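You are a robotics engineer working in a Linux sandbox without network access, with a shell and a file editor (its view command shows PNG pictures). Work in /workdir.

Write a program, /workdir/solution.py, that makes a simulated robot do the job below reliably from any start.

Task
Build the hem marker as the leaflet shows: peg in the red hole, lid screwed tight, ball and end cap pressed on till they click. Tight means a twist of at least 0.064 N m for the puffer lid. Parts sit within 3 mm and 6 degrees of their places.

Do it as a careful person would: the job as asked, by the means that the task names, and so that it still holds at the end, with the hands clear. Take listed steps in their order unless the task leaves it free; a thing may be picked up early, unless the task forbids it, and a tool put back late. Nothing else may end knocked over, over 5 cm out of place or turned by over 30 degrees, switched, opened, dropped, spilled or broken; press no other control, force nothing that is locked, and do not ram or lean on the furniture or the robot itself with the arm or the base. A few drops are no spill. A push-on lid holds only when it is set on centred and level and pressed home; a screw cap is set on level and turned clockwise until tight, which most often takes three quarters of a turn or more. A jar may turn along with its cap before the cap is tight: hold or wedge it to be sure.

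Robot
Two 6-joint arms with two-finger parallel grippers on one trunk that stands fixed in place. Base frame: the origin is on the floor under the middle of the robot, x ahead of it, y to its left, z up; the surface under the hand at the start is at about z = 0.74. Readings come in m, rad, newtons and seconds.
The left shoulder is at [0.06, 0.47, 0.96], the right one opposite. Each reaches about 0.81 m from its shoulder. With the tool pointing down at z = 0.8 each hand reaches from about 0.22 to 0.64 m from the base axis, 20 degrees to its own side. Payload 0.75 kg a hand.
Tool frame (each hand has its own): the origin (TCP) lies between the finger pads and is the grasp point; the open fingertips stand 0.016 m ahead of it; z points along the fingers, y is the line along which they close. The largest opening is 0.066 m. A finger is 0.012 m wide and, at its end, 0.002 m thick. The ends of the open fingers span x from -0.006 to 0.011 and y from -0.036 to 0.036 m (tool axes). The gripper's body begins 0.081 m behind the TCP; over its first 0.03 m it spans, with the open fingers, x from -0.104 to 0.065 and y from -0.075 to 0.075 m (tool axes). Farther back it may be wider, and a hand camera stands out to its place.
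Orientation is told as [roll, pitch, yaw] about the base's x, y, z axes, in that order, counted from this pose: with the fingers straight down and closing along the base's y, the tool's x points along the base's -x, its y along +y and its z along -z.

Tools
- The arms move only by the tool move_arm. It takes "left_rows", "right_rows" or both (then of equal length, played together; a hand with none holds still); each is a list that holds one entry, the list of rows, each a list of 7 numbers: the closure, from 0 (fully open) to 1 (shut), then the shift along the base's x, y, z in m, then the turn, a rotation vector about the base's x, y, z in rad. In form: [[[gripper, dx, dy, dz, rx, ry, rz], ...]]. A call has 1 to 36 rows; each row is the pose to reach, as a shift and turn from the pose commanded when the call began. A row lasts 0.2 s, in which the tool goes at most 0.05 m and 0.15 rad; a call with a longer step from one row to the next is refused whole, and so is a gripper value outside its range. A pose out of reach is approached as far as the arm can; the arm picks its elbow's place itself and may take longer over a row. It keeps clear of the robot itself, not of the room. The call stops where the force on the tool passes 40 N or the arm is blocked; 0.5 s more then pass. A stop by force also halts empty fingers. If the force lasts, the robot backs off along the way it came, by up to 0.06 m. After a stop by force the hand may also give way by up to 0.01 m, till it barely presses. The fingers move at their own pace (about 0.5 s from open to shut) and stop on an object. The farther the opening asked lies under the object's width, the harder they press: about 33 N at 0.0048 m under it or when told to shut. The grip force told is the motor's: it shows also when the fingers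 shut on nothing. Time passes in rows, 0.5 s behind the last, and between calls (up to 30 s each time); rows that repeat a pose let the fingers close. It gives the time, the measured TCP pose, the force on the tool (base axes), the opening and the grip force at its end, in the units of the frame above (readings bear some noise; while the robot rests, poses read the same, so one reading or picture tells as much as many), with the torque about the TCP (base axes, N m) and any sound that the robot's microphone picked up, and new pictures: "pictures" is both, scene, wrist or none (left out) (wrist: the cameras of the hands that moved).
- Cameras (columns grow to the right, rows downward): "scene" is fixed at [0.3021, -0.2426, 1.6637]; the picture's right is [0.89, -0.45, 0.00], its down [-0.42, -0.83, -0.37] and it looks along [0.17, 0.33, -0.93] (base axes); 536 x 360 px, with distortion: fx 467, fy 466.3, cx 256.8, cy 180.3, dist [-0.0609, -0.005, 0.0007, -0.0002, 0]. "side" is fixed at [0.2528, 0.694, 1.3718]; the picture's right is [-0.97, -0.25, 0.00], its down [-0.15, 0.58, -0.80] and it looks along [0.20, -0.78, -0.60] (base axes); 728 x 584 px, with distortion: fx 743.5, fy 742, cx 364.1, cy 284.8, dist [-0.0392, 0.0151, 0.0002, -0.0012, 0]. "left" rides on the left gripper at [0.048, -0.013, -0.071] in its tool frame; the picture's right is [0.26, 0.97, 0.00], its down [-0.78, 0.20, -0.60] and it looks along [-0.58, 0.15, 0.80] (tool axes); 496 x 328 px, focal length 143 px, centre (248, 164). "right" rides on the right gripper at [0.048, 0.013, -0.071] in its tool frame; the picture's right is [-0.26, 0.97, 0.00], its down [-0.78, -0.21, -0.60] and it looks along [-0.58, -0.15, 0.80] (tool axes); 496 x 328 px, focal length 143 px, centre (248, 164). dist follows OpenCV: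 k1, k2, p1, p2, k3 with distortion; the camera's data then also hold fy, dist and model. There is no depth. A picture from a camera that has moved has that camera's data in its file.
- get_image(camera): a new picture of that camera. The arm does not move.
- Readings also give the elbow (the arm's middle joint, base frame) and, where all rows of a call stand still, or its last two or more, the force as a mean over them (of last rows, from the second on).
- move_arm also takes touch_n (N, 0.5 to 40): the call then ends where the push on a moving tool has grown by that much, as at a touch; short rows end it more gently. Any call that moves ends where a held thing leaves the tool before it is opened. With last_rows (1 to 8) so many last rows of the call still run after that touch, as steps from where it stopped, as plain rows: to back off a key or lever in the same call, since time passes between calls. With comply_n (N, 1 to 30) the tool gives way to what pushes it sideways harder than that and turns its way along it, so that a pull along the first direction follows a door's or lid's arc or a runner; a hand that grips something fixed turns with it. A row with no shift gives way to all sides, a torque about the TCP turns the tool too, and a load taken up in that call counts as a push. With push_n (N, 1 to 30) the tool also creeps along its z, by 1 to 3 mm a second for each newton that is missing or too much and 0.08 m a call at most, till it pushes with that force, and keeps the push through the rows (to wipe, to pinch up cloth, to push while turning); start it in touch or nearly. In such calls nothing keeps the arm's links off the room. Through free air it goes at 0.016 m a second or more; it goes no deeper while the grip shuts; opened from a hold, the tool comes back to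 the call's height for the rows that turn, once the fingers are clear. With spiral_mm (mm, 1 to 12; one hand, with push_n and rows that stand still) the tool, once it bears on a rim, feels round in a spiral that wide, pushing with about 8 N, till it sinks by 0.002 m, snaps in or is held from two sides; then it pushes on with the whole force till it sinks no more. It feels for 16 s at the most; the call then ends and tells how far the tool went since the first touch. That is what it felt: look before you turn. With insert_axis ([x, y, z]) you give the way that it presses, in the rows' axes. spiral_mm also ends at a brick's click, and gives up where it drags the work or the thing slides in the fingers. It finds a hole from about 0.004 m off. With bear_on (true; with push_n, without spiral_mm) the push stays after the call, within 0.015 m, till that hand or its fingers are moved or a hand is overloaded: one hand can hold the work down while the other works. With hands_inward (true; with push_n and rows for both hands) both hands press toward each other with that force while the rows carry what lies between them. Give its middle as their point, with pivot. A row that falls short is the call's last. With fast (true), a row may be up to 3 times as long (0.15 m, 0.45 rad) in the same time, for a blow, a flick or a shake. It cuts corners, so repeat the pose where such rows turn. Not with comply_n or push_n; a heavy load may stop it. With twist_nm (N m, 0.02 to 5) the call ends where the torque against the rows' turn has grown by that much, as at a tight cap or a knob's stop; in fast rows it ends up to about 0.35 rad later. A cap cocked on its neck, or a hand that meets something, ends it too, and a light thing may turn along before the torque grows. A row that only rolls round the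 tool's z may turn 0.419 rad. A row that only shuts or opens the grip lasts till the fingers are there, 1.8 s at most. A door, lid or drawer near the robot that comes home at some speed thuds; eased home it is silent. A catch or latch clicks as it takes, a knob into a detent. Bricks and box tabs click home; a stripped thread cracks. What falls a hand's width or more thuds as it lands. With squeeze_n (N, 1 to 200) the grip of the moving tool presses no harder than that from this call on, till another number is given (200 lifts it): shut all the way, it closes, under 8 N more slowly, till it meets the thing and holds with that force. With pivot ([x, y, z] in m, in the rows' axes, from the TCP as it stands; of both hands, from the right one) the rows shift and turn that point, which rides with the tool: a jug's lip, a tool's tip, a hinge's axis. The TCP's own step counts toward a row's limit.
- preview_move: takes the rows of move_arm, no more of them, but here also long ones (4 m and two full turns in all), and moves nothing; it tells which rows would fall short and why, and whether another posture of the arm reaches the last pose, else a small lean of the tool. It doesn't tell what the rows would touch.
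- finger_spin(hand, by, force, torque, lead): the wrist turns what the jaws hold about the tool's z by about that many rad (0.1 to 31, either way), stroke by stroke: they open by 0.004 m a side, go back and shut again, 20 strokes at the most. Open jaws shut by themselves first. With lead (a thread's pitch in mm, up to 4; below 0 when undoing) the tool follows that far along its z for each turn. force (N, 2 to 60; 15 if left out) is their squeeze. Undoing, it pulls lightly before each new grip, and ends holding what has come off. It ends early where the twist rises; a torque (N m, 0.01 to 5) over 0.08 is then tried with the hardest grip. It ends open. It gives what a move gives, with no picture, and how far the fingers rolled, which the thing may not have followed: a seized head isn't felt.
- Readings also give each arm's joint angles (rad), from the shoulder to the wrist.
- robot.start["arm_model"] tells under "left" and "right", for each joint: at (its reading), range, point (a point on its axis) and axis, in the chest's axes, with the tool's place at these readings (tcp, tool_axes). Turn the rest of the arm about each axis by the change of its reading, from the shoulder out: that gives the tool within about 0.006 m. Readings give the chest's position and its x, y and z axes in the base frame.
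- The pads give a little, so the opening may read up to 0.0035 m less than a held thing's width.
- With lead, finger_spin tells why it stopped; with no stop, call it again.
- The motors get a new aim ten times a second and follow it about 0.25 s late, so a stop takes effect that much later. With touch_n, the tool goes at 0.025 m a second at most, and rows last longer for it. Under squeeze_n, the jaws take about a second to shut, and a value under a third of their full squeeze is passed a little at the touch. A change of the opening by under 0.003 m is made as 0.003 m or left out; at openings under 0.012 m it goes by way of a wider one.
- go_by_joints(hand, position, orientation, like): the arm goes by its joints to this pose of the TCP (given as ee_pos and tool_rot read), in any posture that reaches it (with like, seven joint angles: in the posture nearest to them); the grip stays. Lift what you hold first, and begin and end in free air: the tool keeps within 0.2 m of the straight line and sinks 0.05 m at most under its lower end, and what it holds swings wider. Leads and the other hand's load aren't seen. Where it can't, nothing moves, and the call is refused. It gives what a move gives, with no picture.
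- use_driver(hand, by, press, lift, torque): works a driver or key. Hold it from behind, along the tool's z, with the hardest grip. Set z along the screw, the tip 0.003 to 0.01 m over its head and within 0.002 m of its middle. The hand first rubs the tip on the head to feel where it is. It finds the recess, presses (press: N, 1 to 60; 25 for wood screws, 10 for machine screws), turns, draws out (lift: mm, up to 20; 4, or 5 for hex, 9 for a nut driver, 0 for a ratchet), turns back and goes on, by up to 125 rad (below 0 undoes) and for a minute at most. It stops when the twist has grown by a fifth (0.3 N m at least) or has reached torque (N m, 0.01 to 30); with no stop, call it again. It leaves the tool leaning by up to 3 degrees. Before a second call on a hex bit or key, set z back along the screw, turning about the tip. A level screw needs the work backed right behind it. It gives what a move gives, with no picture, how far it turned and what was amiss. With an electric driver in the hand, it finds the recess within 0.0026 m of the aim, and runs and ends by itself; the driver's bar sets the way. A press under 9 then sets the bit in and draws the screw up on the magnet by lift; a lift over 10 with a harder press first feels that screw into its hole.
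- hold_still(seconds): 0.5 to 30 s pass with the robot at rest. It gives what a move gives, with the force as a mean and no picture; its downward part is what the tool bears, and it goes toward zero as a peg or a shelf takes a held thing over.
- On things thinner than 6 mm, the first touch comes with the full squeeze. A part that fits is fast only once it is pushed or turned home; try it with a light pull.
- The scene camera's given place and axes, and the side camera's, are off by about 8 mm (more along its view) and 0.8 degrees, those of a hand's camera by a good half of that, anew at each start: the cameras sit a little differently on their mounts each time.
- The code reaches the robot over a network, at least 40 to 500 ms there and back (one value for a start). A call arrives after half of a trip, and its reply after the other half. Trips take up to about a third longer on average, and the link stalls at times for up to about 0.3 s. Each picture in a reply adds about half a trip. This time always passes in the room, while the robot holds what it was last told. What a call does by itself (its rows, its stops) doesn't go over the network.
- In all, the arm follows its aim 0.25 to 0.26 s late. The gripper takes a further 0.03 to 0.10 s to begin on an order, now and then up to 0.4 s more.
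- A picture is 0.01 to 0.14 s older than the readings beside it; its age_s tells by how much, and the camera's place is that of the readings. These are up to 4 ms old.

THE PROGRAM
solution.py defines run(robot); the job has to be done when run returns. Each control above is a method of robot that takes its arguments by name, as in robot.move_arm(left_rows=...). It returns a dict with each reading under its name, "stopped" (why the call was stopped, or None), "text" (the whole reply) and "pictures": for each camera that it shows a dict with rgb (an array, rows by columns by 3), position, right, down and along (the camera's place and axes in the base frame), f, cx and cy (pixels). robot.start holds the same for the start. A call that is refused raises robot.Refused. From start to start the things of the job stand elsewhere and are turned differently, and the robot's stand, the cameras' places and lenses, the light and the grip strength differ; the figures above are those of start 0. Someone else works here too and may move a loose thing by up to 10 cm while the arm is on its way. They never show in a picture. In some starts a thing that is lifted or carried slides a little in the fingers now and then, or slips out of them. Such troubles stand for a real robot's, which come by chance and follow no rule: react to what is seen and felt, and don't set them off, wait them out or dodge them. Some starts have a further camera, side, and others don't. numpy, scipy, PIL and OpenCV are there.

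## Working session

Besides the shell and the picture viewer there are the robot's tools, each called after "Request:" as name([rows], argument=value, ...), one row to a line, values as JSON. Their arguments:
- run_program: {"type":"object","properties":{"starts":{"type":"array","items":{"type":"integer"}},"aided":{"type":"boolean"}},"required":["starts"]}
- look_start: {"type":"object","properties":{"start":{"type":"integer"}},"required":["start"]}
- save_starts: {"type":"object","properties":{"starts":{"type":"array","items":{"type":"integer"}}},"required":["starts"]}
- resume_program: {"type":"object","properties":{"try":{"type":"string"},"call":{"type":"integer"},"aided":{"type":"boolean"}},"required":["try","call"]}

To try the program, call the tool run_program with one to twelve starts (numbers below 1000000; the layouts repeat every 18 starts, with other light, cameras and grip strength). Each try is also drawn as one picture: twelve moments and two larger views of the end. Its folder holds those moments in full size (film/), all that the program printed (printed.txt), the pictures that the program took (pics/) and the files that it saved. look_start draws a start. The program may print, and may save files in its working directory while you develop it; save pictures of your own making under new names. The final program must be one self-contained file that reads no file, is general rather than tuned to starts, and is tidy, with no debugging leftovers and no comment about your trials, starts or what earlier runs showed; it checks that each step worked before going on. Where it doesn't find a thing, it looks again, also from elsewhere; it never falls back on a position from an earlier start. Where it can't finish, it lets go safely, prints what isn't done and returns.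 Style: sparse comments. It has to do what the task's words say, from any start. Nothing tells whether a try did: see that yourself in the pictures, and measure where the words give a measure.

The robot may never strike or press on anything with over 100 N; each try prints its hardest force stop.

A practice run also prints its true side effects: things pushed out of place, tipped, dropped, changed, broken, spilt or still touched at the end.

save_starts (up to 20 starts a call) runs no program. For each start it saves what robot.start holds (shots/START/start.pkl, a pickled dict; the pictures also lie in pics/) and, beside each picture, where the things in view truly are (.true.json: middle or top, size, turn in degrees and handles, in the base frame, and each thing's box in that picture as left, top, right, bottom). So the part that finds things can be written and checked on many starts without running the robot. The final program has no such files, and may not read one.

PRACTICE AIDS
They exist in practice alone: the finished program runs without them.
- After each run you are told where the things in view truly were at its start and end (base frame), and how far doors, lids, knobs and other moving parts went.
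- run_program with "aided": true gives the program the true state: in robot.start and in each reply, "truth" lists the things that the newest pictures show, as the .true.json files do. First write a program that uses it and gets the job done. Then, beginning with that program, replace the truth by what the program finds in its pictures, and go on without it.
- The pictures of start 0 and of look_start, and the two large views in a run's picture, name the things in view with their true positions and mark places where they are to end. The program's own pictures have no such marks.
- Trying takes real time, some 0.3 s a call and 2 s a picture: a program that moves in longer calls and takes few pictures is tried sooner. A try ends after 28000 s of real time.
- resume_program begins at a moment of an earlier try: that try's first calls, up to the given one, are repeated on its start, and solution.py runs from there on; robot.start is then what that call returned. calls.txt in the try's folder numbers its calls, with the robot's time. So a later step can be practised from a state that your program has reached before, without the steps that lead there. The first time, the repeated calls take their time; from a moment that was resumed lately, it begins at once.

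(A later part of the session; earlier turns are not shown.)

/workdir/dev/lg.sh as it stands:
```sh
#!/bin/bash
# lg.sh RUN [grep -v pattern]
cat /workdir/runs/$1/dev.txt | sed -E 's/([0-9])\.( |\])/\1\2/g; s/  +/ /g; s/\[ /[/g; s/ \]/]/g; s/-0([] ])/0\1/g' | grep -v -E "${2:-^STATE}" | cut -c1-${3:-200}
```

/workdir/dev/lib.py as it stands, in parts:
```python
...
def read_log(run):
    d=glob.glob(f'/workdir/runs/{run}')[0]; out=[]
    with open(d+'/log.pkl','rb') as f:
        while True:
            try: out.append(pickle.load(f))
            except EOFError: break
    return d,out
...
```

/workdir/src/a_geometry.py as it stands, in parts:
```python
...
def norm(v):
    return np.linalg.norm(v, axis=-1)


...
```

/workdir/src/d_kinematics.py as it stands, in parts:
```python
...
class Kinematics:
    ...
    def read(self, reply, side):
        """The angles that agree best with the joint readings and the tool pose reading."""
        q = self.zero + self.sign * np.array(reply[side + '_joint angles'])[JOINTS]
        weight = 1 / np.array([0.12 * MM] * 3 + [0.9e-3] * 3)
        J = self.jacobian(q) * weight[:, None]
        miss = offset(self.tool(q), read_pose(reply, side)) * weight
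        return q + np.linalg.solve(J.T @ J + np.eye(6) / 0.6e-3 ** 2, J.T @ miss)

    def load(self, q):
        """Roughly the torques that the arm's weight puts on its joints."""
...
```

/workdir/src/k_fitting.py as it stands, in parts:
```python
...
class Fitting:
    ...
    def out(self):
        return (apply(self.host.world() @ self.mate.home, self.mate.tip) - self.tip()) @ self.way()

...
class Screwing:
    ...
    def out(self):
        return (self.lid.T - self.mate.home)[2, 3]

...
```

```bash
cd /workdir; python3 - <<'E'
import sys; sys.path.insert(0,'dev'); from lib import *
G=load('a','d')
np.set_printoptions(precision=2)
for run,rng in (('023_start20',range(33,42)),('023_start29',range(45,50)),('023_start30',range(47,52))):
  d,L=read_log(run); K=G['Kinematics'](L[0][3],'left'); print(K.limits)
  for n,m,kw,o in L:
    if n in rng:
        r=np.array(kw['left_rows'][0]); print(n,r[-1,4:],K.read(o,'left'),o['left_wrist_torque'],o['clock'],[l for l in o['text'].split('\n') if not l.startswith(('left_','right_','chest','clock'))])
E
```

```text
[[-3.05 -3.19 -0.16 -3.05 -1.83 -3.06]
 [ 3.05 -0.15  2.91  3.05  2.2   3.05]]
33 [0. 0. 0.] [-0.83 -0.65  1.56  1.75  0.41 -2.18] [0.11, -0.06, 0.14] 73.9 ["left joints allow a turn about the tool's z of: [5.236, -0.873]"]
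34 [-0.02 -0.04 -0.46] [-0.73 -0.68  1.62  3.07  0.2  -3.08] [-0.19, 0.16, 0.21] 81.8 ["left joints allow a turn about the tool's z of: [6.109, 0.0]"]
35 [ 0.03  0.01 -0.55] [-0.73 -0.68  1.62  3.06  0.2  -3.07] [-0.19, -0.01, 0.03] 83.5 ['left hand out of reach, approached as far as the arm can: row 4 (row 4: joint 4, 6 at its end (1 is at the shoulder); short by 0.008 m and 0.035 rad)', "left joints allow a turn about the tool's z of: [6.109, 0.0]"]
36 [ 0.    0.   -0.01] [-0.73 -0.68  1.62  3.06  0.2  -3.08] [-0.24, 0.33, 0.05] 85.0 ["left joints allow a turn about the tool's z of: [6.109, 0.0]"]
37 [-0.01 -0.    0.49] [-0.82 -0.63  1.53  1.74  0.43 -2.15] [-0.18, 0.18, 0.14] 92.8 ["left joints allow a turn about the tool's z of: [5.236, -0.873]"]
38 [ 0.01  0.   -0.32] [-0.75 -0.67  1.59  2.39  0.24 -2.55] [-0.25, 0.24, 0.38] 100.7 ["left joints allow a turn about the tool's z of: [5.585, -0.524]"]
39 [-0.   -0.01 -0.63] [-0.72 -0.67  1.6   3.06  0.21 -3.08] [-0.21, 0.04, 0.29] 103.9 ['left hand out of reach, approached as far as the arm can: row 13 (row 13: joint 4, 6 at its end (1 is at the shoulder); short by 0.001 m and 0.07 rad)', "left joints allow a turn about the tool's z of: [6.109, 0.0]"]
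40 [ 0.   -0.   -0.13] [-0.73 -0.67  1.6   3.04  0.2  -3.06] [-0.09, 0.01, 0.03] 106.2 ['left hand out of reach, approached as far as the arm can: row 7 (row 7: joint 4, 6 at its end (1 is at the shoulder); short by 0.001 m and 0.052 rad)', "left joints allow a turn about the tool's z of: [6.109, 0.0]"]
41 [-0.01  0.02  1.16] [-0.85 -0.48  1.18  1.08  0.91 -1.95] [-0.29, -0.18, -0.3] 109.6 ["left joints allow a turn about the tool's z of: [4.887, -1.047]"]
[[-3.05 -3.19 -0.16 -3.05 -1.83 -3.06]
 [ 3.05 -0.15  2.91  3.05  2.2   3.05]]
45 [0. 0. 0.] [-0.54 -0.65  1.57 -1.63  0.47  2.19] [-0.04, 0.3, 0.11] 96.6 ["left joints allow a turn about the tool's z of: [0.873, -5.236]"]
46 [-0.05 -0.01  0.42] [-0.71 -0.7   1.68 -2.86  0.23  2.98] [-0.02, -0.09, -0.44] 104.4 ["left joints allow a turn about the tool's z of: [0.0, -6.109]"]
47 [-0.03  0.03  0.61] [-0.73 -0.7   1.68 -3.06  0.22  3.08] [0.22, -0.29, -0.23] 106.8 ['left hand out of reach, approached as far as the arm can: row 9 (row 9: joint 4, 6 at its end (1 is at the shoulder); short by 0.004 m and 0.052 rad)', "left joints allow a turn about the tool's z of: [0.0, -6.109]"]
48 [-0.    0.01  0.15] [-0.73 -0.7   1.68 -3.05  0.22  3.07] [0.22, -0.24, -0.22] 107.8 ['left hand out of reach, approached as far as the arm can: row 2 (row 2: joint 4, 6 at its end (1 is at the shoulder); short by 0.003 m and 0.035 rad)', "left joints allow a turn about the tool's z of: [0.0, -6.109]"]
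49 [-0.   -0.01 -0.63] [-0.5  -0.6   1.46 -1.4   0.66  2.07] [-0.07, -0.39, -0.34] 115.7 ["left joints allow a turn about the tool's z of: [0.873, -5.061]"]
[[-3.05 -3.19 -0.16 -3.05 -1.83 -3.06]
 [ 3.05 -0.15  2.91  3.05  2.2   3.05]]
47 [0. 0. 0.] [-0.52 -0.56  1.35 -1.46  0.49  1.91] [0.33, 0.14, 0.05] 100.2 ["left joints allow a turn about the tool's z of: [1.047, -4.887]"]
48 [-0.03 -0.02  0.43] [-0.66 -0.58  1.4  -2.53  0.14  2.58] [-0.19, -0.06, -0.32] 108.0 ["left joints allow a turn about the tool's z of: [0.524, -5.76]"]
49 [0.01 0.01 0.34] [-0.68 -0.57  1.4  -3.04  0.14  3.04] [-0.26, 0.03, 0.03] 111.4 ['left hand out of reach, approached as far as the arm can: row 14 (row 14: joint 4, 6 at its end (1 is at the shoulder); short by 0.003 m and 0.035 rad)', "left joints allow a turn about the tool's z of: [0.0, -6.109]"]
50 [-0.    0.03  0.43] [-0.68 -0.57  1.39 -3.07  0.13  3.05] [-0.24, 0.09, 0.06] 112.6 ['left hand out of reach, approached as far as the arm can: row 3 (row 3: joint 4, 6 at its end (1 is at the shoulder); short by 0.003 m and 0.035 rad)', "left joints allow a turn about the tool's z of: [0.0, -6.109]"]
51 [-0.02 -0.06 -0.68] [-0.47 -0.46  1.21 -1.4   0.7   2.  ] [-0.25, 0.5, -0.21] 120.5 ["left joints allow a turn about the tool's z of: [1.047, -5.061]"]
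```

```bash
cd /workdir; cat > dev/jumps.py <<'E'
import sys; sys.path.insert(0,'/workdir/dev'); from lib import *
for run in sorted(glob.glob('/workdir/runs/'+sys.argv[1])):
    d,L=read_log(os.path.basename(run)); last={}; out=[]
    for n,m,kw,o in L:
        tcp=[np.array(o[s+'_ee_pos']) for s in('left','right') if s+'_ee_pos' in o] or tcp
        for t in o.get('truth') or []:
            c=np.array(t['centre']); near=min(np.linalg.norm(c-p) for p in tcp); k=t['name']
            if k in last and np.linalg.norm(c-last[k][0])>0.006 and min(near,last[k][2])>0.06 and not(last[k][3]<n-25): out.append('%d %s %s->%s yaw %d->%d d%.0f'%(n,k.split()[-1],(last[k][0]*1e3).astype(int),(c*1e3).astype(int),last[k][1],t['yaw'],near*1e3))
            last[k]=(c,t['yaw'],near,n)
    print(os.path.basename(run),out[:5])
E
python3 dev/jumps.py '023*'; for s in 21 23 28; do echo == $s; dev/lg.sh 023_start$s '^STATE|^  ?File|~~|\^\^|^ [a-z]| seen | feed|anchor' 170 | sed -E 's/ (foo|rul|peg|sli|puf|car|lid|bal|cap) (0\.[6789].|1\.00)\/[0-9]+//g' | grep -v -E 'look [lrs ]+$' | head -40; done
```

```text
== 21
11 look l rul 0.54/189
27 PICK rule right z [0 0.3 -1] at [362.9 132.1 759.8] t 52 cpu 13
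35 held [0.6 0 0.7 0.2 -0.1 0.2] width 19.1
35 FIT rule right tool z [0.9 -0.1 -0.3]
58 rule FREE q0.84 rul [523 7 845] y-94 t0 | foo [522 -13 760] y-94 t0 side [0 0] past 33.8 out -0.0 slant [0 -0.1 -0.1]
62 PICK peg right z [0.7 0.1 -0.7] at [421.2 12.4 740] t 130 cpu 19
70 held [-1.7 0 1.9 0.6 -0.7 -1.1] width 14.6
70 PUT peg [350.6 -87.5 740] up [0 0 1]
79 PICK peg right z [0 0.7 -0.7] at [351.1 -86.1 740] t 176 cpu 24
87 held [0.2 0.2 -0.2 0.4 -2.3 -0.6] width 14.6
87 PUT peg [414 -179.8 747.7] up [1 0 0]
96 PICK peg right z [-0.3 0.1 -0.9] at [413.8 -179.2 747.5] t 219 cpu 26
104 held [-0.2 0 1.2 -0.1 2.6 -0.4] width 14.6
104 PUT peg [332.1 -90.1 747.7] up [1 0 0]
114 PICK peg right z [0.2 -0.2 -1] at [332 -90.4 747.9] t 259 cpu 30
123 held [-0.3 0 0.6 0.2 2.7 -0.6] width 14.7
123 PUT peg [397.8 -174.8 747.7] up [1 0 0]
132 PICK peg right z [-0.2 0.2 -1] at [397.9 -173.5 748.1] t 301 cpu 33
140 held [-0.3 0 1.3 0 0.6 -0.2] width 14.6
140 FIT peg right tool z [0.4 0.9 -0.2]
161 peg FREE q0.56 peg [519 7 820] y94 t86 | rul [523 7 845] y-94 t0 side [0 -0.2] past 23.9 out 0.3 slant [0 -0.3 0.1]
165 PICK slider left z [-0.2 -0.8 -0.5] at [492.6 225.5 739.9] t 379 cpu 38
167 look l lid 0.39/15 MISSING puffer
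169 look l MISSING puffer
173 look l MISSING puffer
173 held [0.6 0 0.5 -0.1 -0.7 0] width 26.6
173 FIT slider left tool z [0.9 -0.1 -0.5]
176 look l MISSING puffer
180 look l r puf 0.29/42
183 look l r MISSING puffer
186 look l r MISSING puffer
189 look l r MISSING puffer
192 look l r puf 0.38/98
195 look l r puf 0.45/81
198 look l r puf 0.42/78
201 look l r puf 0.41/78
204 look l r puf 0.42/78
207 look l r puf 0.34/78
210 look l r puf 0.42/78
213 look l r puf 0.41/94
== 23
27 DRAG right 502,-59,-87 -> 431,-84,-122
40 look r bal 0.50/130
40 PICK rule left z [0 -0.3 -1] at [336.7 -84.5 759.6] t 96 cpu 16
49 held [-1.4 0 -0.2 0 0.1 -0.1] width 19.2
49 FIT rule left tool z [0.8 -0.5 -0.3]
78 rule FREE q0.89 rul [445 -79 845] y57 t180 | foo [435 -96 760] y-123 t0 side [0 0] past 25.1 out 8.7 slant [0.1 -0.2 0.3]
78 TROUBLE the rule is not home rul [445 -79 845] y57 t180
86 FIT rule right tool z [0.2 0.3 -0.9]
96 rule FREE q0.88 rul [445 -80 845] y57 t179 | foo [435 -96 760] y-123 t0 side [0.1 0] past 25.8 out 8.0 slant [0.7 0 -0.4]
96 TROUBLE the rule is not home rul [445 -80 845] y57 t179
102 FIT rule right tool z [0.2 0.3 -0.9]
112 rule FREE q0.86 rul [444 -79 845] y57 t179 | foo [435 -96 760] y-123 t0 side [0.1 0.2] past 30.8 out 3.0 slant [0.2 -0.7 -2.4]
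112 TROUBLE the rule is not home rul [444 -79 845] y57 t179
118 FIT rule right tool z [0.2 0.3 -0.9]
128 rule FREE q0.73 rul [445 -78 845] y58 t180 | foo [435 -95 760] y-123 t0 side [0 0] past 33.5 out 0.3 slant [0.1 0 0]
130 PICK peg left z [0.6 0.4 -0.7] at [361.5 176.1 740.1] t 303 cpu 28
138 held [-0.4 0.1 0.5 0.3 -0.7 -0.3] width 14.5
138 PUT peg [382.4 205.9 747.7] up [1 0 0]
146 PICK peg left z [0.5 0 -0.9] at [382.7 213 747.5] t 343 cpu 30
154 held [0.6 -0.2 -0.1 -0.1 1.3 0.4] width 14.5
154 FIT peg left tool z [0 -0.9 -0.4]
157 look l rul 0.50/54
195 TROUBLE the peg does not go in peg [407 -54 821] y-124 t91
195 FIT peg left tool z [0 -0.9 -0.5]
200 look l rul 0.45/51
236 TROUBLE the peg does not go in peg [406 -54 821] y-123 t91
236 PUT peg [487.6 152.6 747.7] up [1 0 0]
245 PICK peg left z [-0.1 -0.5 -0.9] at [486.7 152 747.7] t 661 cpu 45
253 held [0.2 -0.2 0.7 -0.8 4.8 -1.2] width 14.5
253 FIT peg left tool z [-0.1 -0.9 -0.5]
255 look l rul 0.57/57
267 look l r rul 0.57/174
292 TROUBLE the peg does not go in peg [408 -56 821] y-122 t91
292 FIT peg left tool z [0.3 -0.4 -0.8]
332 TROUBLE the peg does not go in peg [408 -55 821] y-123 t91
Traceback (most recent call last):
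<run_path>.Trouble: the peg does not go in

During handling of the above exception, another exception occurred:
== 28
26 look s car 0.56/15
27 DRAG right 518,-94,-87 -> 494,-178,-79
39 DRAG right 487,-171,-77 -> 487,-226,-107
42 look r bal 0.46/108
44 look r MISSING ball
52 look r bal 0.45/123
52 DRAG right 481,-216,-106 -> 503,-260,-118
55 look r MISSING ball
57 look r MISSING ball
65 look r bal 0.40/26
65 PICK rule right z [0 0.7 -0.7] at [329.7 -4.2 759.7] t 149 cpu 19
73 held [0.4 0 -0.6 -0.1 -0.2 -0.1] width 19.1
73 FIT rule right tool z [0.7 -0.4 -0.7]
92 rule FREE q0.96 rul [515 -232 845] y-119 t0 | foo [506 -249 760] y-119 t0 side [0 0] past 33.9 out -0.1 slant [0 0 0]
94 PICK peg left z [0.7 0 -0.7] at [477.5 50.4 740] t 217 cpu 23
96 look l MISSING lid
98 look l MISSING lid
102 look l MISSING lid
102 held [0.8 0.1 0.2 -0.1 -0.1 0] width 14.5
102 PUT peg [348.6 91.6 747.7] up [1 0 0]
110 PICK peg right z [0.2 0.4 -0.9] at [346.4 94.1 748] t 258 cpu 26
118 held [-0.6 -0.2 1.3 -0.2 0.2 0.5] width 14.8
118 FIT peg right tool z [0.4 -0.2 -0.9]
137 peg FREE q0.57 peg [512 -229 820] y-136 t85 | rul [515 -232 845] y-119 t0 side [-0.1 0] past 23.6 out 0.6 slant [0 0 0.1]
139 PICK slider left z [0 0 -1] at [448.5 128.3 739.9] t 333 cpu 30
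143 look l MISSING ball
147 look l MISSING ball
147 held [0.8 0 0.3 -0.1 -0.5 -0.7] width 19.1
147 PUT slider [368.2 45.9 740] up [0 0 1]
149 look l MISSING ball
153 look l MISSING ball
156 PICK slider right z [-0.2 0.5 -0.8] at [367.8 45.9 740] t 374 cpu 33
158 TROUBLE the slider is not where it was sli [447 116 761] y23 t0
160 TROUBLE no way to take the slider sli [447 116 761] y23 t0
161 TROUBLE no way to take the slider sli [447 116 761] y23 t0
162 TROUBLE no way to take the slider sli [447 116 761] y23 t0
Traceback (most recent call last):
<run_path>.Trouble: no way to take the slider

During handling of the above exception, another exception occurred:Traceback (most recent call last):
  File "/workdir/dev/jumps.py", line 9, in <module>
    last[k]=(c,t['yaw'],near,n)
               ~^^^^^^^
KeyError: 'yaw'
```

```bash
cd /workdir; sed -i "s/t\['yaw'\]/t.get('yaw',0)/g" dev/jumps.py; python3 dev/jumps.py '023*'; dev/lg.sh 023_start21 '^STATE|^  ?File|~~|\^\^|^ [a-z]| look |anchor' 150 | sed -n '/FIT slider/,$p' | head -34; for s in 19 25 26; do dev/lg.sh 023_start$s | grep -E 'stroke|SCREW|TROUBLE the lid|lid FREE' | sed -E 's/ \| foo.*//; s/ lid \[[0-9 -]* ([0-9]+)\]/ \1/;s/ stroke//' | cut -c1-90| awk '{printf "%s; ", $0} NR%3==0{print ""}' | head -14; echo; done
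```

```text
023_start19 []
023_start20 ['41 leaflet [677  91 873]->[694  99 873] yaw -89->-89 d203']
023_start21 []
023_start22 []
023_start23 []
023_start24 []
023_start25 ['105 peg [362  93 748]->[324 190 748] yaw 110->-145 d121']
023_start26 []
023_start28 ['157 slider [398  64 761]->[447 116 761] yaw 24->23 d125']
023_start29 []
023_start30 ['51 leaflet [737 111 873]->[743 110 873] yaw -91->-91 d236']
023_start31 ['39 foot [466 -92 760]->[419 -90 760] yaw -85->-84 d116']
173 FIT slider left tool z [0.9 -0.1 -0.5]
176 slider seen side [-1.8 0.8] past -19.2 out 131.4 slant [-0.3 -0.2 0.6]
180 slider seen side [-1.9 1.9] past -19.4 out 131.6 slant [-0.6 -0.1 0.6]
183 slider seen side [0.1 -0.2] past -4.9 out 117.1 slant [-0.1 -0.2 0]
184 slider feed(111.7 r1.6 f1.0) F[6 -8 0] side [-1.1 0.1] past 4.7 out 107.5 slant [0.3 0.2 0.2]
186 slider seen side [-0.3 0.1] past 4.7 out 107.5 slant [0.5 0.1 0.1]
187 slider feed(82.5 r0.6 f1.0) F[0 0 2] side [-1.2 -1.1] past 34.0 out 78.2 slant [0.2 0.3 0.1]
189 slider seen side [-0.4 -0.4] past 34.0 out 78.2 slant [0.5 0.8 -0.2]
190 slider feed(53.2 r0.6 f1.0) F[-3 2 7] side [1.3 -0.1] past 53.9 out 58.3 slant [-0.4 -0.3 -0.1]
192 slider seen side [0.5 -0.4] past 54.1 out 58.1 slant [-0.5 0.1 -0.3]
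193 slider feed(33.1 r0.6 f1.0) F[-5 8 16] side [2.7 3.4] past 56.5 out 55.7 slant [-0.5 -1.9 -0.3]
195 slider seen side [0.7 0.2] past 55.9 out 56.3 slant [-1.2 -0.9 -0.3]
196 slider feed(31.3 r0.6 f1.0) F[-6 7 15] side [2.4 2.6] past 57.3 out 54.9 slant [-0.5 -1.9 -0.2]
198 slider seen side [0.7 0.5] past 57.3 out 54.9 slant [-1.3 -0.8 -0.5]
199 slider feed(29.9 r1.1 f2.0) F[-7 5 18] side [1.6 3.2] past 59.1 out 53.1 slant [-0.7 -2.3 0.1]
201 slider seen side [0.9 0.5] past 58.9 out 53.3 slant [-1.5 -1 -0.2]
202 slider feed(28.3 r1.1 f2.0) F[-6 5 16] side [1.2 1.2] past 60.9 out 51.3 slant [-0.9 -2.2 0.4]
204 slider seen side [0.8 0.6] past 60.7 out 51.5 slant [-1.3 0.3 -0.1]
205 slider feed(26.5 r1.1 f2.0) F[-7 5 17] side [1.1 1.9] past 62.2 out 50.0 slant [-0.9 -2.3 0.3]
207 slider seen side [0.8 0.6] past 61.8 out 50.4 slant [-1.3 -0.4 -0.1]
208 slider feed(25.4 r1.6 f3.0) F[-7 7 19] side [1.7 1.6] past 63.7 out 48.5 slant [-0.9 -2 0.4]
210 slider seen side [0.9 0.5] past 63.6 out 48.6 slant [-1.4 -0.2 0.4]
211 slider feed(23.6 r1.6 f3.0) F[-9 6 17] side [1.8 2.2] past 65.4 out 46.8 slant [-1.2 -2.4 0.4]
213 slider seen side [1 0.6] past 65.2 out 47.0 slant [-1.4 -0.4 0.3]
214 slider feed(22.0 r1.6 f3.0) F[-9 8 18] side [1.3 1.3] past 66.6 out 45.6 slant [-1.3 -2.1 0.4]
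216 slider seen side [0.9 0.7] past 66.3 out 45.9 slant [-1.5 -0.4 0.3]
221 slider FREE q0.88 sli [519 -26 894] y-93 t2 | rul [522 4 845] y-92 t1 side [0.3 -0.3] past 63.7 out 48.5 slant [-1.2 0.5 0.3]
221 TROUBLE the slider is not home sli [519 -26 894] y-93 t2
231 TROUBLE the grip on the slider missed sli [521 -29 843] y-93 t2
240 TROUBLE the grip on the slider missed sli [521 -29 843] y-93 t2
249 TROUBLE the grip on the slider missed sli [521 -29 843] y-93 t2
Traceback (most recent call last):
<run_path>.Trouble: the grip on the slider missed

316 lid FREE q0.87 879 y178 t2 | puf [393 -18 846] y-122 t2 side [0 -0.1] past 4.2 out 4.4; SCREW right [-0.1 0.4 -0.9]; 325 104/105 out 4.5 tq 80 w28.6 878 y73 t2; 
331 104/105 out 4.1 tq 90 w29.0 878 y-31 t2; 337 104/105 out 3.5 tq 110 w29.3 877 y-135 t3; 343 104/105 out 3.0 tq 60 w29.5 877 y121 t2; 
349 104/105 out 2.4 tq 60 w29.3 876 y18 t3; 355 104/105 out 1.9 tq 70 w29.3 876 y-85 t2; 361 104/105 out 1.3 tq 220 w28.6 874 y176 t2; 
367 104/105 out 0.6 tq 160 w28.6 875 y173 t1; 373 104/105 out 0.6 tq 140 w28.8 874 y173 t1; 379 104/105 out 0.6 tq 100 w28.8 874 y173 t1; 
383 TROUBLE the lid does not get tight 874 y176 t2; SCREW right [0 0.2 -1]; 390 89/90 out 0.4 tq 260 w29.3 874 y172 t1; 
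396 89/90 out 0.4 tq 190 w29.3 875 y172 t1; 402 6/90 out 0.5 tq 50 w28.6 874 y172 t2; 409 89/90 out 0.4 tq 250 w29.3 875 y172 t1; 
415 89/90 out 0.4 tq 260 w29.0 875 y172 t1; 421 89/90 out 0.5 tq 250 w29.3 874 y172 t1; 427 89/90 out 0.4 tq 250 w29.3 875 y172 t1; 
433 89/90 out 0.5 tq 270 w29.3 874 y172 t1; 439 89/90 out 0.5 tq 240 w29.3 874 y172 t1; 445 4/90 out 0.4 tq -30 w28.6 874 y174 t2; 
452 89/90 out 0.4 tq 230 w29.3 874 y172 t1; 458 89/90 out 0.4 tq 290 w29.3 874 y171 t1; 462 TROUBLE the lid does not get tight 874 y176 t2; 
SCREW right [0 0.2 -1]; 469 89/90 out 0.4 tq 280 w29.3 874 y172 t1; 475 9/90 out 0.5 tq -20 w29.0 874 y172 t2; 
482 89/90 out 0.5 tq 230 w29.0 874 y171 t1; 488 89/90 out 0.4 tq 290 w29.3 874 y171 t1; 494 89/90 out 0.4 tq 240 w29.3 874 y171 t1; 
500 89/90 out 0.5 tq 250 w29.3 874 y171 t1; 506 89/90 out 0.5 tq 260 w29.5 874 y171 t1; 512 89/90 out 0.6 tq 270 w29.5 874 y171 t1; 
518 89/90 out 0.6 tq 190 w29.5 874 y171 t1; 524 89/90 out 0.5 tq 240 w29.3 875 y171 t1; 530 89/90 out 0.5 tq 270 w29.3 874 y171 t1; 
536 89/90 out 0.5 tq 260 w29.3 874 y171 t1; 540 TROUBLE the lid does not get tight 874 y176 t2; SCREW right [0 0.2 -1]; 

313 lid FREE q0.80 879 y-180 t2 | puf [429 72 846] y178 t2 side [0 0] past 3.9 out 4.7 sla; SCREW left [0.4 0.1 -0.9]; 322 74/74 out 4.8 tq 70 w29.3 878 y106 t2; 
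328 74/74 out 4.3 tq 70 w29.4 878 y31 t1; 334 74/74 out 3.9 tq 70 w29.4 878 y-44 t1; 340 74/74 out 3.4 tq 40 w29.4 877 y-119 t2; 
346 74/74 out 3.0 tq 110 w29.3 876 y166 t1; 352 74/74 out 2.5 tq 50 w29.0 875 y91 t2; 358 74/74 out 2.1 tq 70 w29.0 874 y17 t3; 
364 74/74 out 1.7 tq 60 w28.9 874 y-58 t1; 370 74/74 out 1.3 tq 50 w28.7 874 y-133 t2; 376 74/74 out 0.9 tq 260 w29.3 874 y175 t1; 
382 68/74 out 0.7 tq 10 w29.2 874 y175 t2; 389 73/74 out 0.7 tq 250 w29.3 874 y174 t1; 395 73/74 out 0.6 tq 290 w29.3 874 y174 t1; 
401 73/74 out 0.6 tq 280 w29.3 874 y174 t1; 405 TROUBLE the lid does not get tight 874 y179 t2; SCREW left [0.2 0 -1]; 
412 59/59 out 0.5 tq 250 w29.0 874 y174 t1; 418 59/59 out 0.5 tq 280 w28.6 875 y174 t1; 424 5/59 out 0.5 tq -50 w29.2 874 y177 t1; 
431 59/59 out 0.6 tq 320 w28.6 875 y174 t2; 437 59/59 out 0.5 tq 250 w29.0 875 y174 t1; 443 14/59 out 0.6 tq -40 w28.7 874 y177 t1; 
450 59/59 out 0.5 tq 220 w29.0 874 y174 t2; 456 58/59 out 0.5 tq 330 w28.4 875 y173 t2; 462 59/59 out 0.4 tq 250 w29.0 874 y174 t1; 
468 24/59 out 0.4 tq -10 w29.2 874 y176 t1; 475 59/59 out 0.4 tq 250 w28.9 874 y174 t1; 481 59/59 out 0.4 tq 210 w28.9 874 y174 t1; 
487 58/59 out 0.4 tq 300 w28.4 876 y174 t1; 493 58/59 out 0.5 tq 310 w28.3 875 y174 t2; 499 59/59 out 0.4 tq 240 w28.9 875 y174 t1; 
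505 58/59 out 0.5 tq 300 w28.4 875 y174 t1; 511 58/59 out 0.5 tq 230 w28.9 875 y174 t1; 517 59/59 out 0.5 tq 250 w29.0 875 y174 t1; 
521 TROUBLE the lid does not get tight 874 y-180 t2; SCREW left [0.2 0 -1]; 528 59/59 out 0.5 tq 220 w29.2 874 y174 t1; 
534 58/59 out 0.6 tq 120 w29.0 874 y174 t1; 541 59/59 out 0.6 tq 210 w29.0 874 y174 t1; 547 58/59 out 0.6 tq 280 w28.6 875 y173 t2; 

282 lid FREE q0.89 879 y-98 t2 | puf [481 50 846] y-172 t2 side [0 0] past 4.0 out 4.6 sla; SCREW left [0.4 0.1 -0.9]; 290 74/74 out 4.4 tq 90 w28.8 878 y-173 t2; 
296 74/74 out 3.9 tq 50 w28.8 878 y112 t1; 302 75/74 out 3.5 tq 50 w28.8 878 y37 t1; 308 74/74 out 3.0 tq 70 w28.8 877 y-38 t1; 
314 75/74 out 2.6 tq 50 w29.2 877 y-113 t1; 320 74/74 out 2.2 tq 70 w29.2 876 y173 t2; 326 74/74 out 1.8 tq 80 w29.2 876 y99 t2; 
332 74/74 out 1.4 tq 90 w29.6 874 y24 t1; 338 74/74 out 0.9 tq 70 w29.6 874 y-51 t1; 344 74/74 out 0.5 tq 170 w28.8 874 y-103 t2; 
350 74/74 out 0.3 tq 180 w28.8 874 y-103 t1; 356 7/74 out 0.2 tq -50 w28.8 874 y-104 t1; 363 74/74 out 0.3 tq 130 w28.4 874 y-104 t2; 
369 74/74 out 0.2 tq 170 w28.4 874 y-104 t1; 373 TROUBLE the lid does not get tight 874 y-101 t2; SCREW left [0.4 0.1 -0.9]; 
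380 6/59 out 0.2 tq -10 w28.8 875 y-104 t1; 387 59/59 out 0.3 tq 190 w29.2 875 y-105 t1; 393 59/59 out 0.3 tq 180 w29.2 874 y-104 t2; 
399 59/59 out 0.3 tq 170 w29.2 874 y-105 t2; 405 59/59 out 0.3 tq 160 w29.2 874 y-105 t2; 411 59/59 out 0.2 tq 220 w29.2 874 y-105 t2; 
417 4/59 out 0.3 tq -30 w28.8 875 y-103 t1; 424 59/59 out 0.3 tq 170 w29.2 874 y-105 t2; 430 59/59 out 0.3 tq 220 w29.2 874 y-105 t2; 
436 59/59 out 0.2 tq 210 w29.2 874 y-105 t1; 442 59/59 out 0.2 tq 160 w29.2 874 y-105 t2; 448 6/59 out 0.2 tq -40 w28.8 875 y-104 t1; 
455 59/59 out 0.3 tq 190 w29.2 874 y-105 t1; 461 59/59 out 0.3 tq 200 w29.2 874 y-105 t2; 467 59/59 out 0.3 tq 150 w29.2 874 y-105 t2; 
473 6/59 out 0.3 tq -50 w28.8 874 y-103 t1; 480 12/59 out 0.3 tq -70 w29.2 874 y-105 t1; 
```

```bash
cd /workdir; ls; wc -l src/*.py; ls dev; ls runs | tail -30; nproc; free -g
```

```text
dev
old
pics
runs
shots
solution.py
src
start0
v
   238 src/a_geometry.py
   151 src/b_shapes.py
   245 src/c_vision.py
    90 src/d_kinematics.py
   229 src/e_belief.py
   112 src/f_arm.py
   120 src/g_planning.py
   289 src/h_workshop.py
   227 src/i_choices.py
   192 src/j_skills.py
   198 src/k_fitting.py
  2091 total
base0.py
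build.py
calls.py
ed.py
fake.py
finger.pkl
fitfinger.py
fitparts.py
fric.py
fric2.py
fric3.py
fric4.py
hands.pkl
hands.py
hands2.py
hd.pkl
hull.py
jumps.py
kin0.py
kp.py
lg.sh
lib.py
mv0.py
params.py
parts.pkl
servo.py
sheet.py
show.py
t.py
t2.py
t3.py
t4.py
t5.py
t6.py
t7.py
t8.py
t_survey.py
topdown.py
tri.py
truth.py
x_collect.py
x_dev.py
x_exp.py
x_fric.py
x_rec.py
x_rep.py
x_servo.py
x_try.py
012_start4
012_start5
012_start6
012_start7
012_start8
013_start13
013_start6
014_start13
014_start6
015_start1
015_start13
016_start13
017_start13
018_start13
019_start13
020_start13
021_start13
022_start13
023_start19
023_start20
023_start21
023_start22
023_start23
023_start24
023_start25
023_start26
023_start28
023_start29
023_start30
023_start31
2
               total        used        free      shared  buff/cache   available
Mem:               3           0           3           0           0           3
Swap:              0           0           0
```

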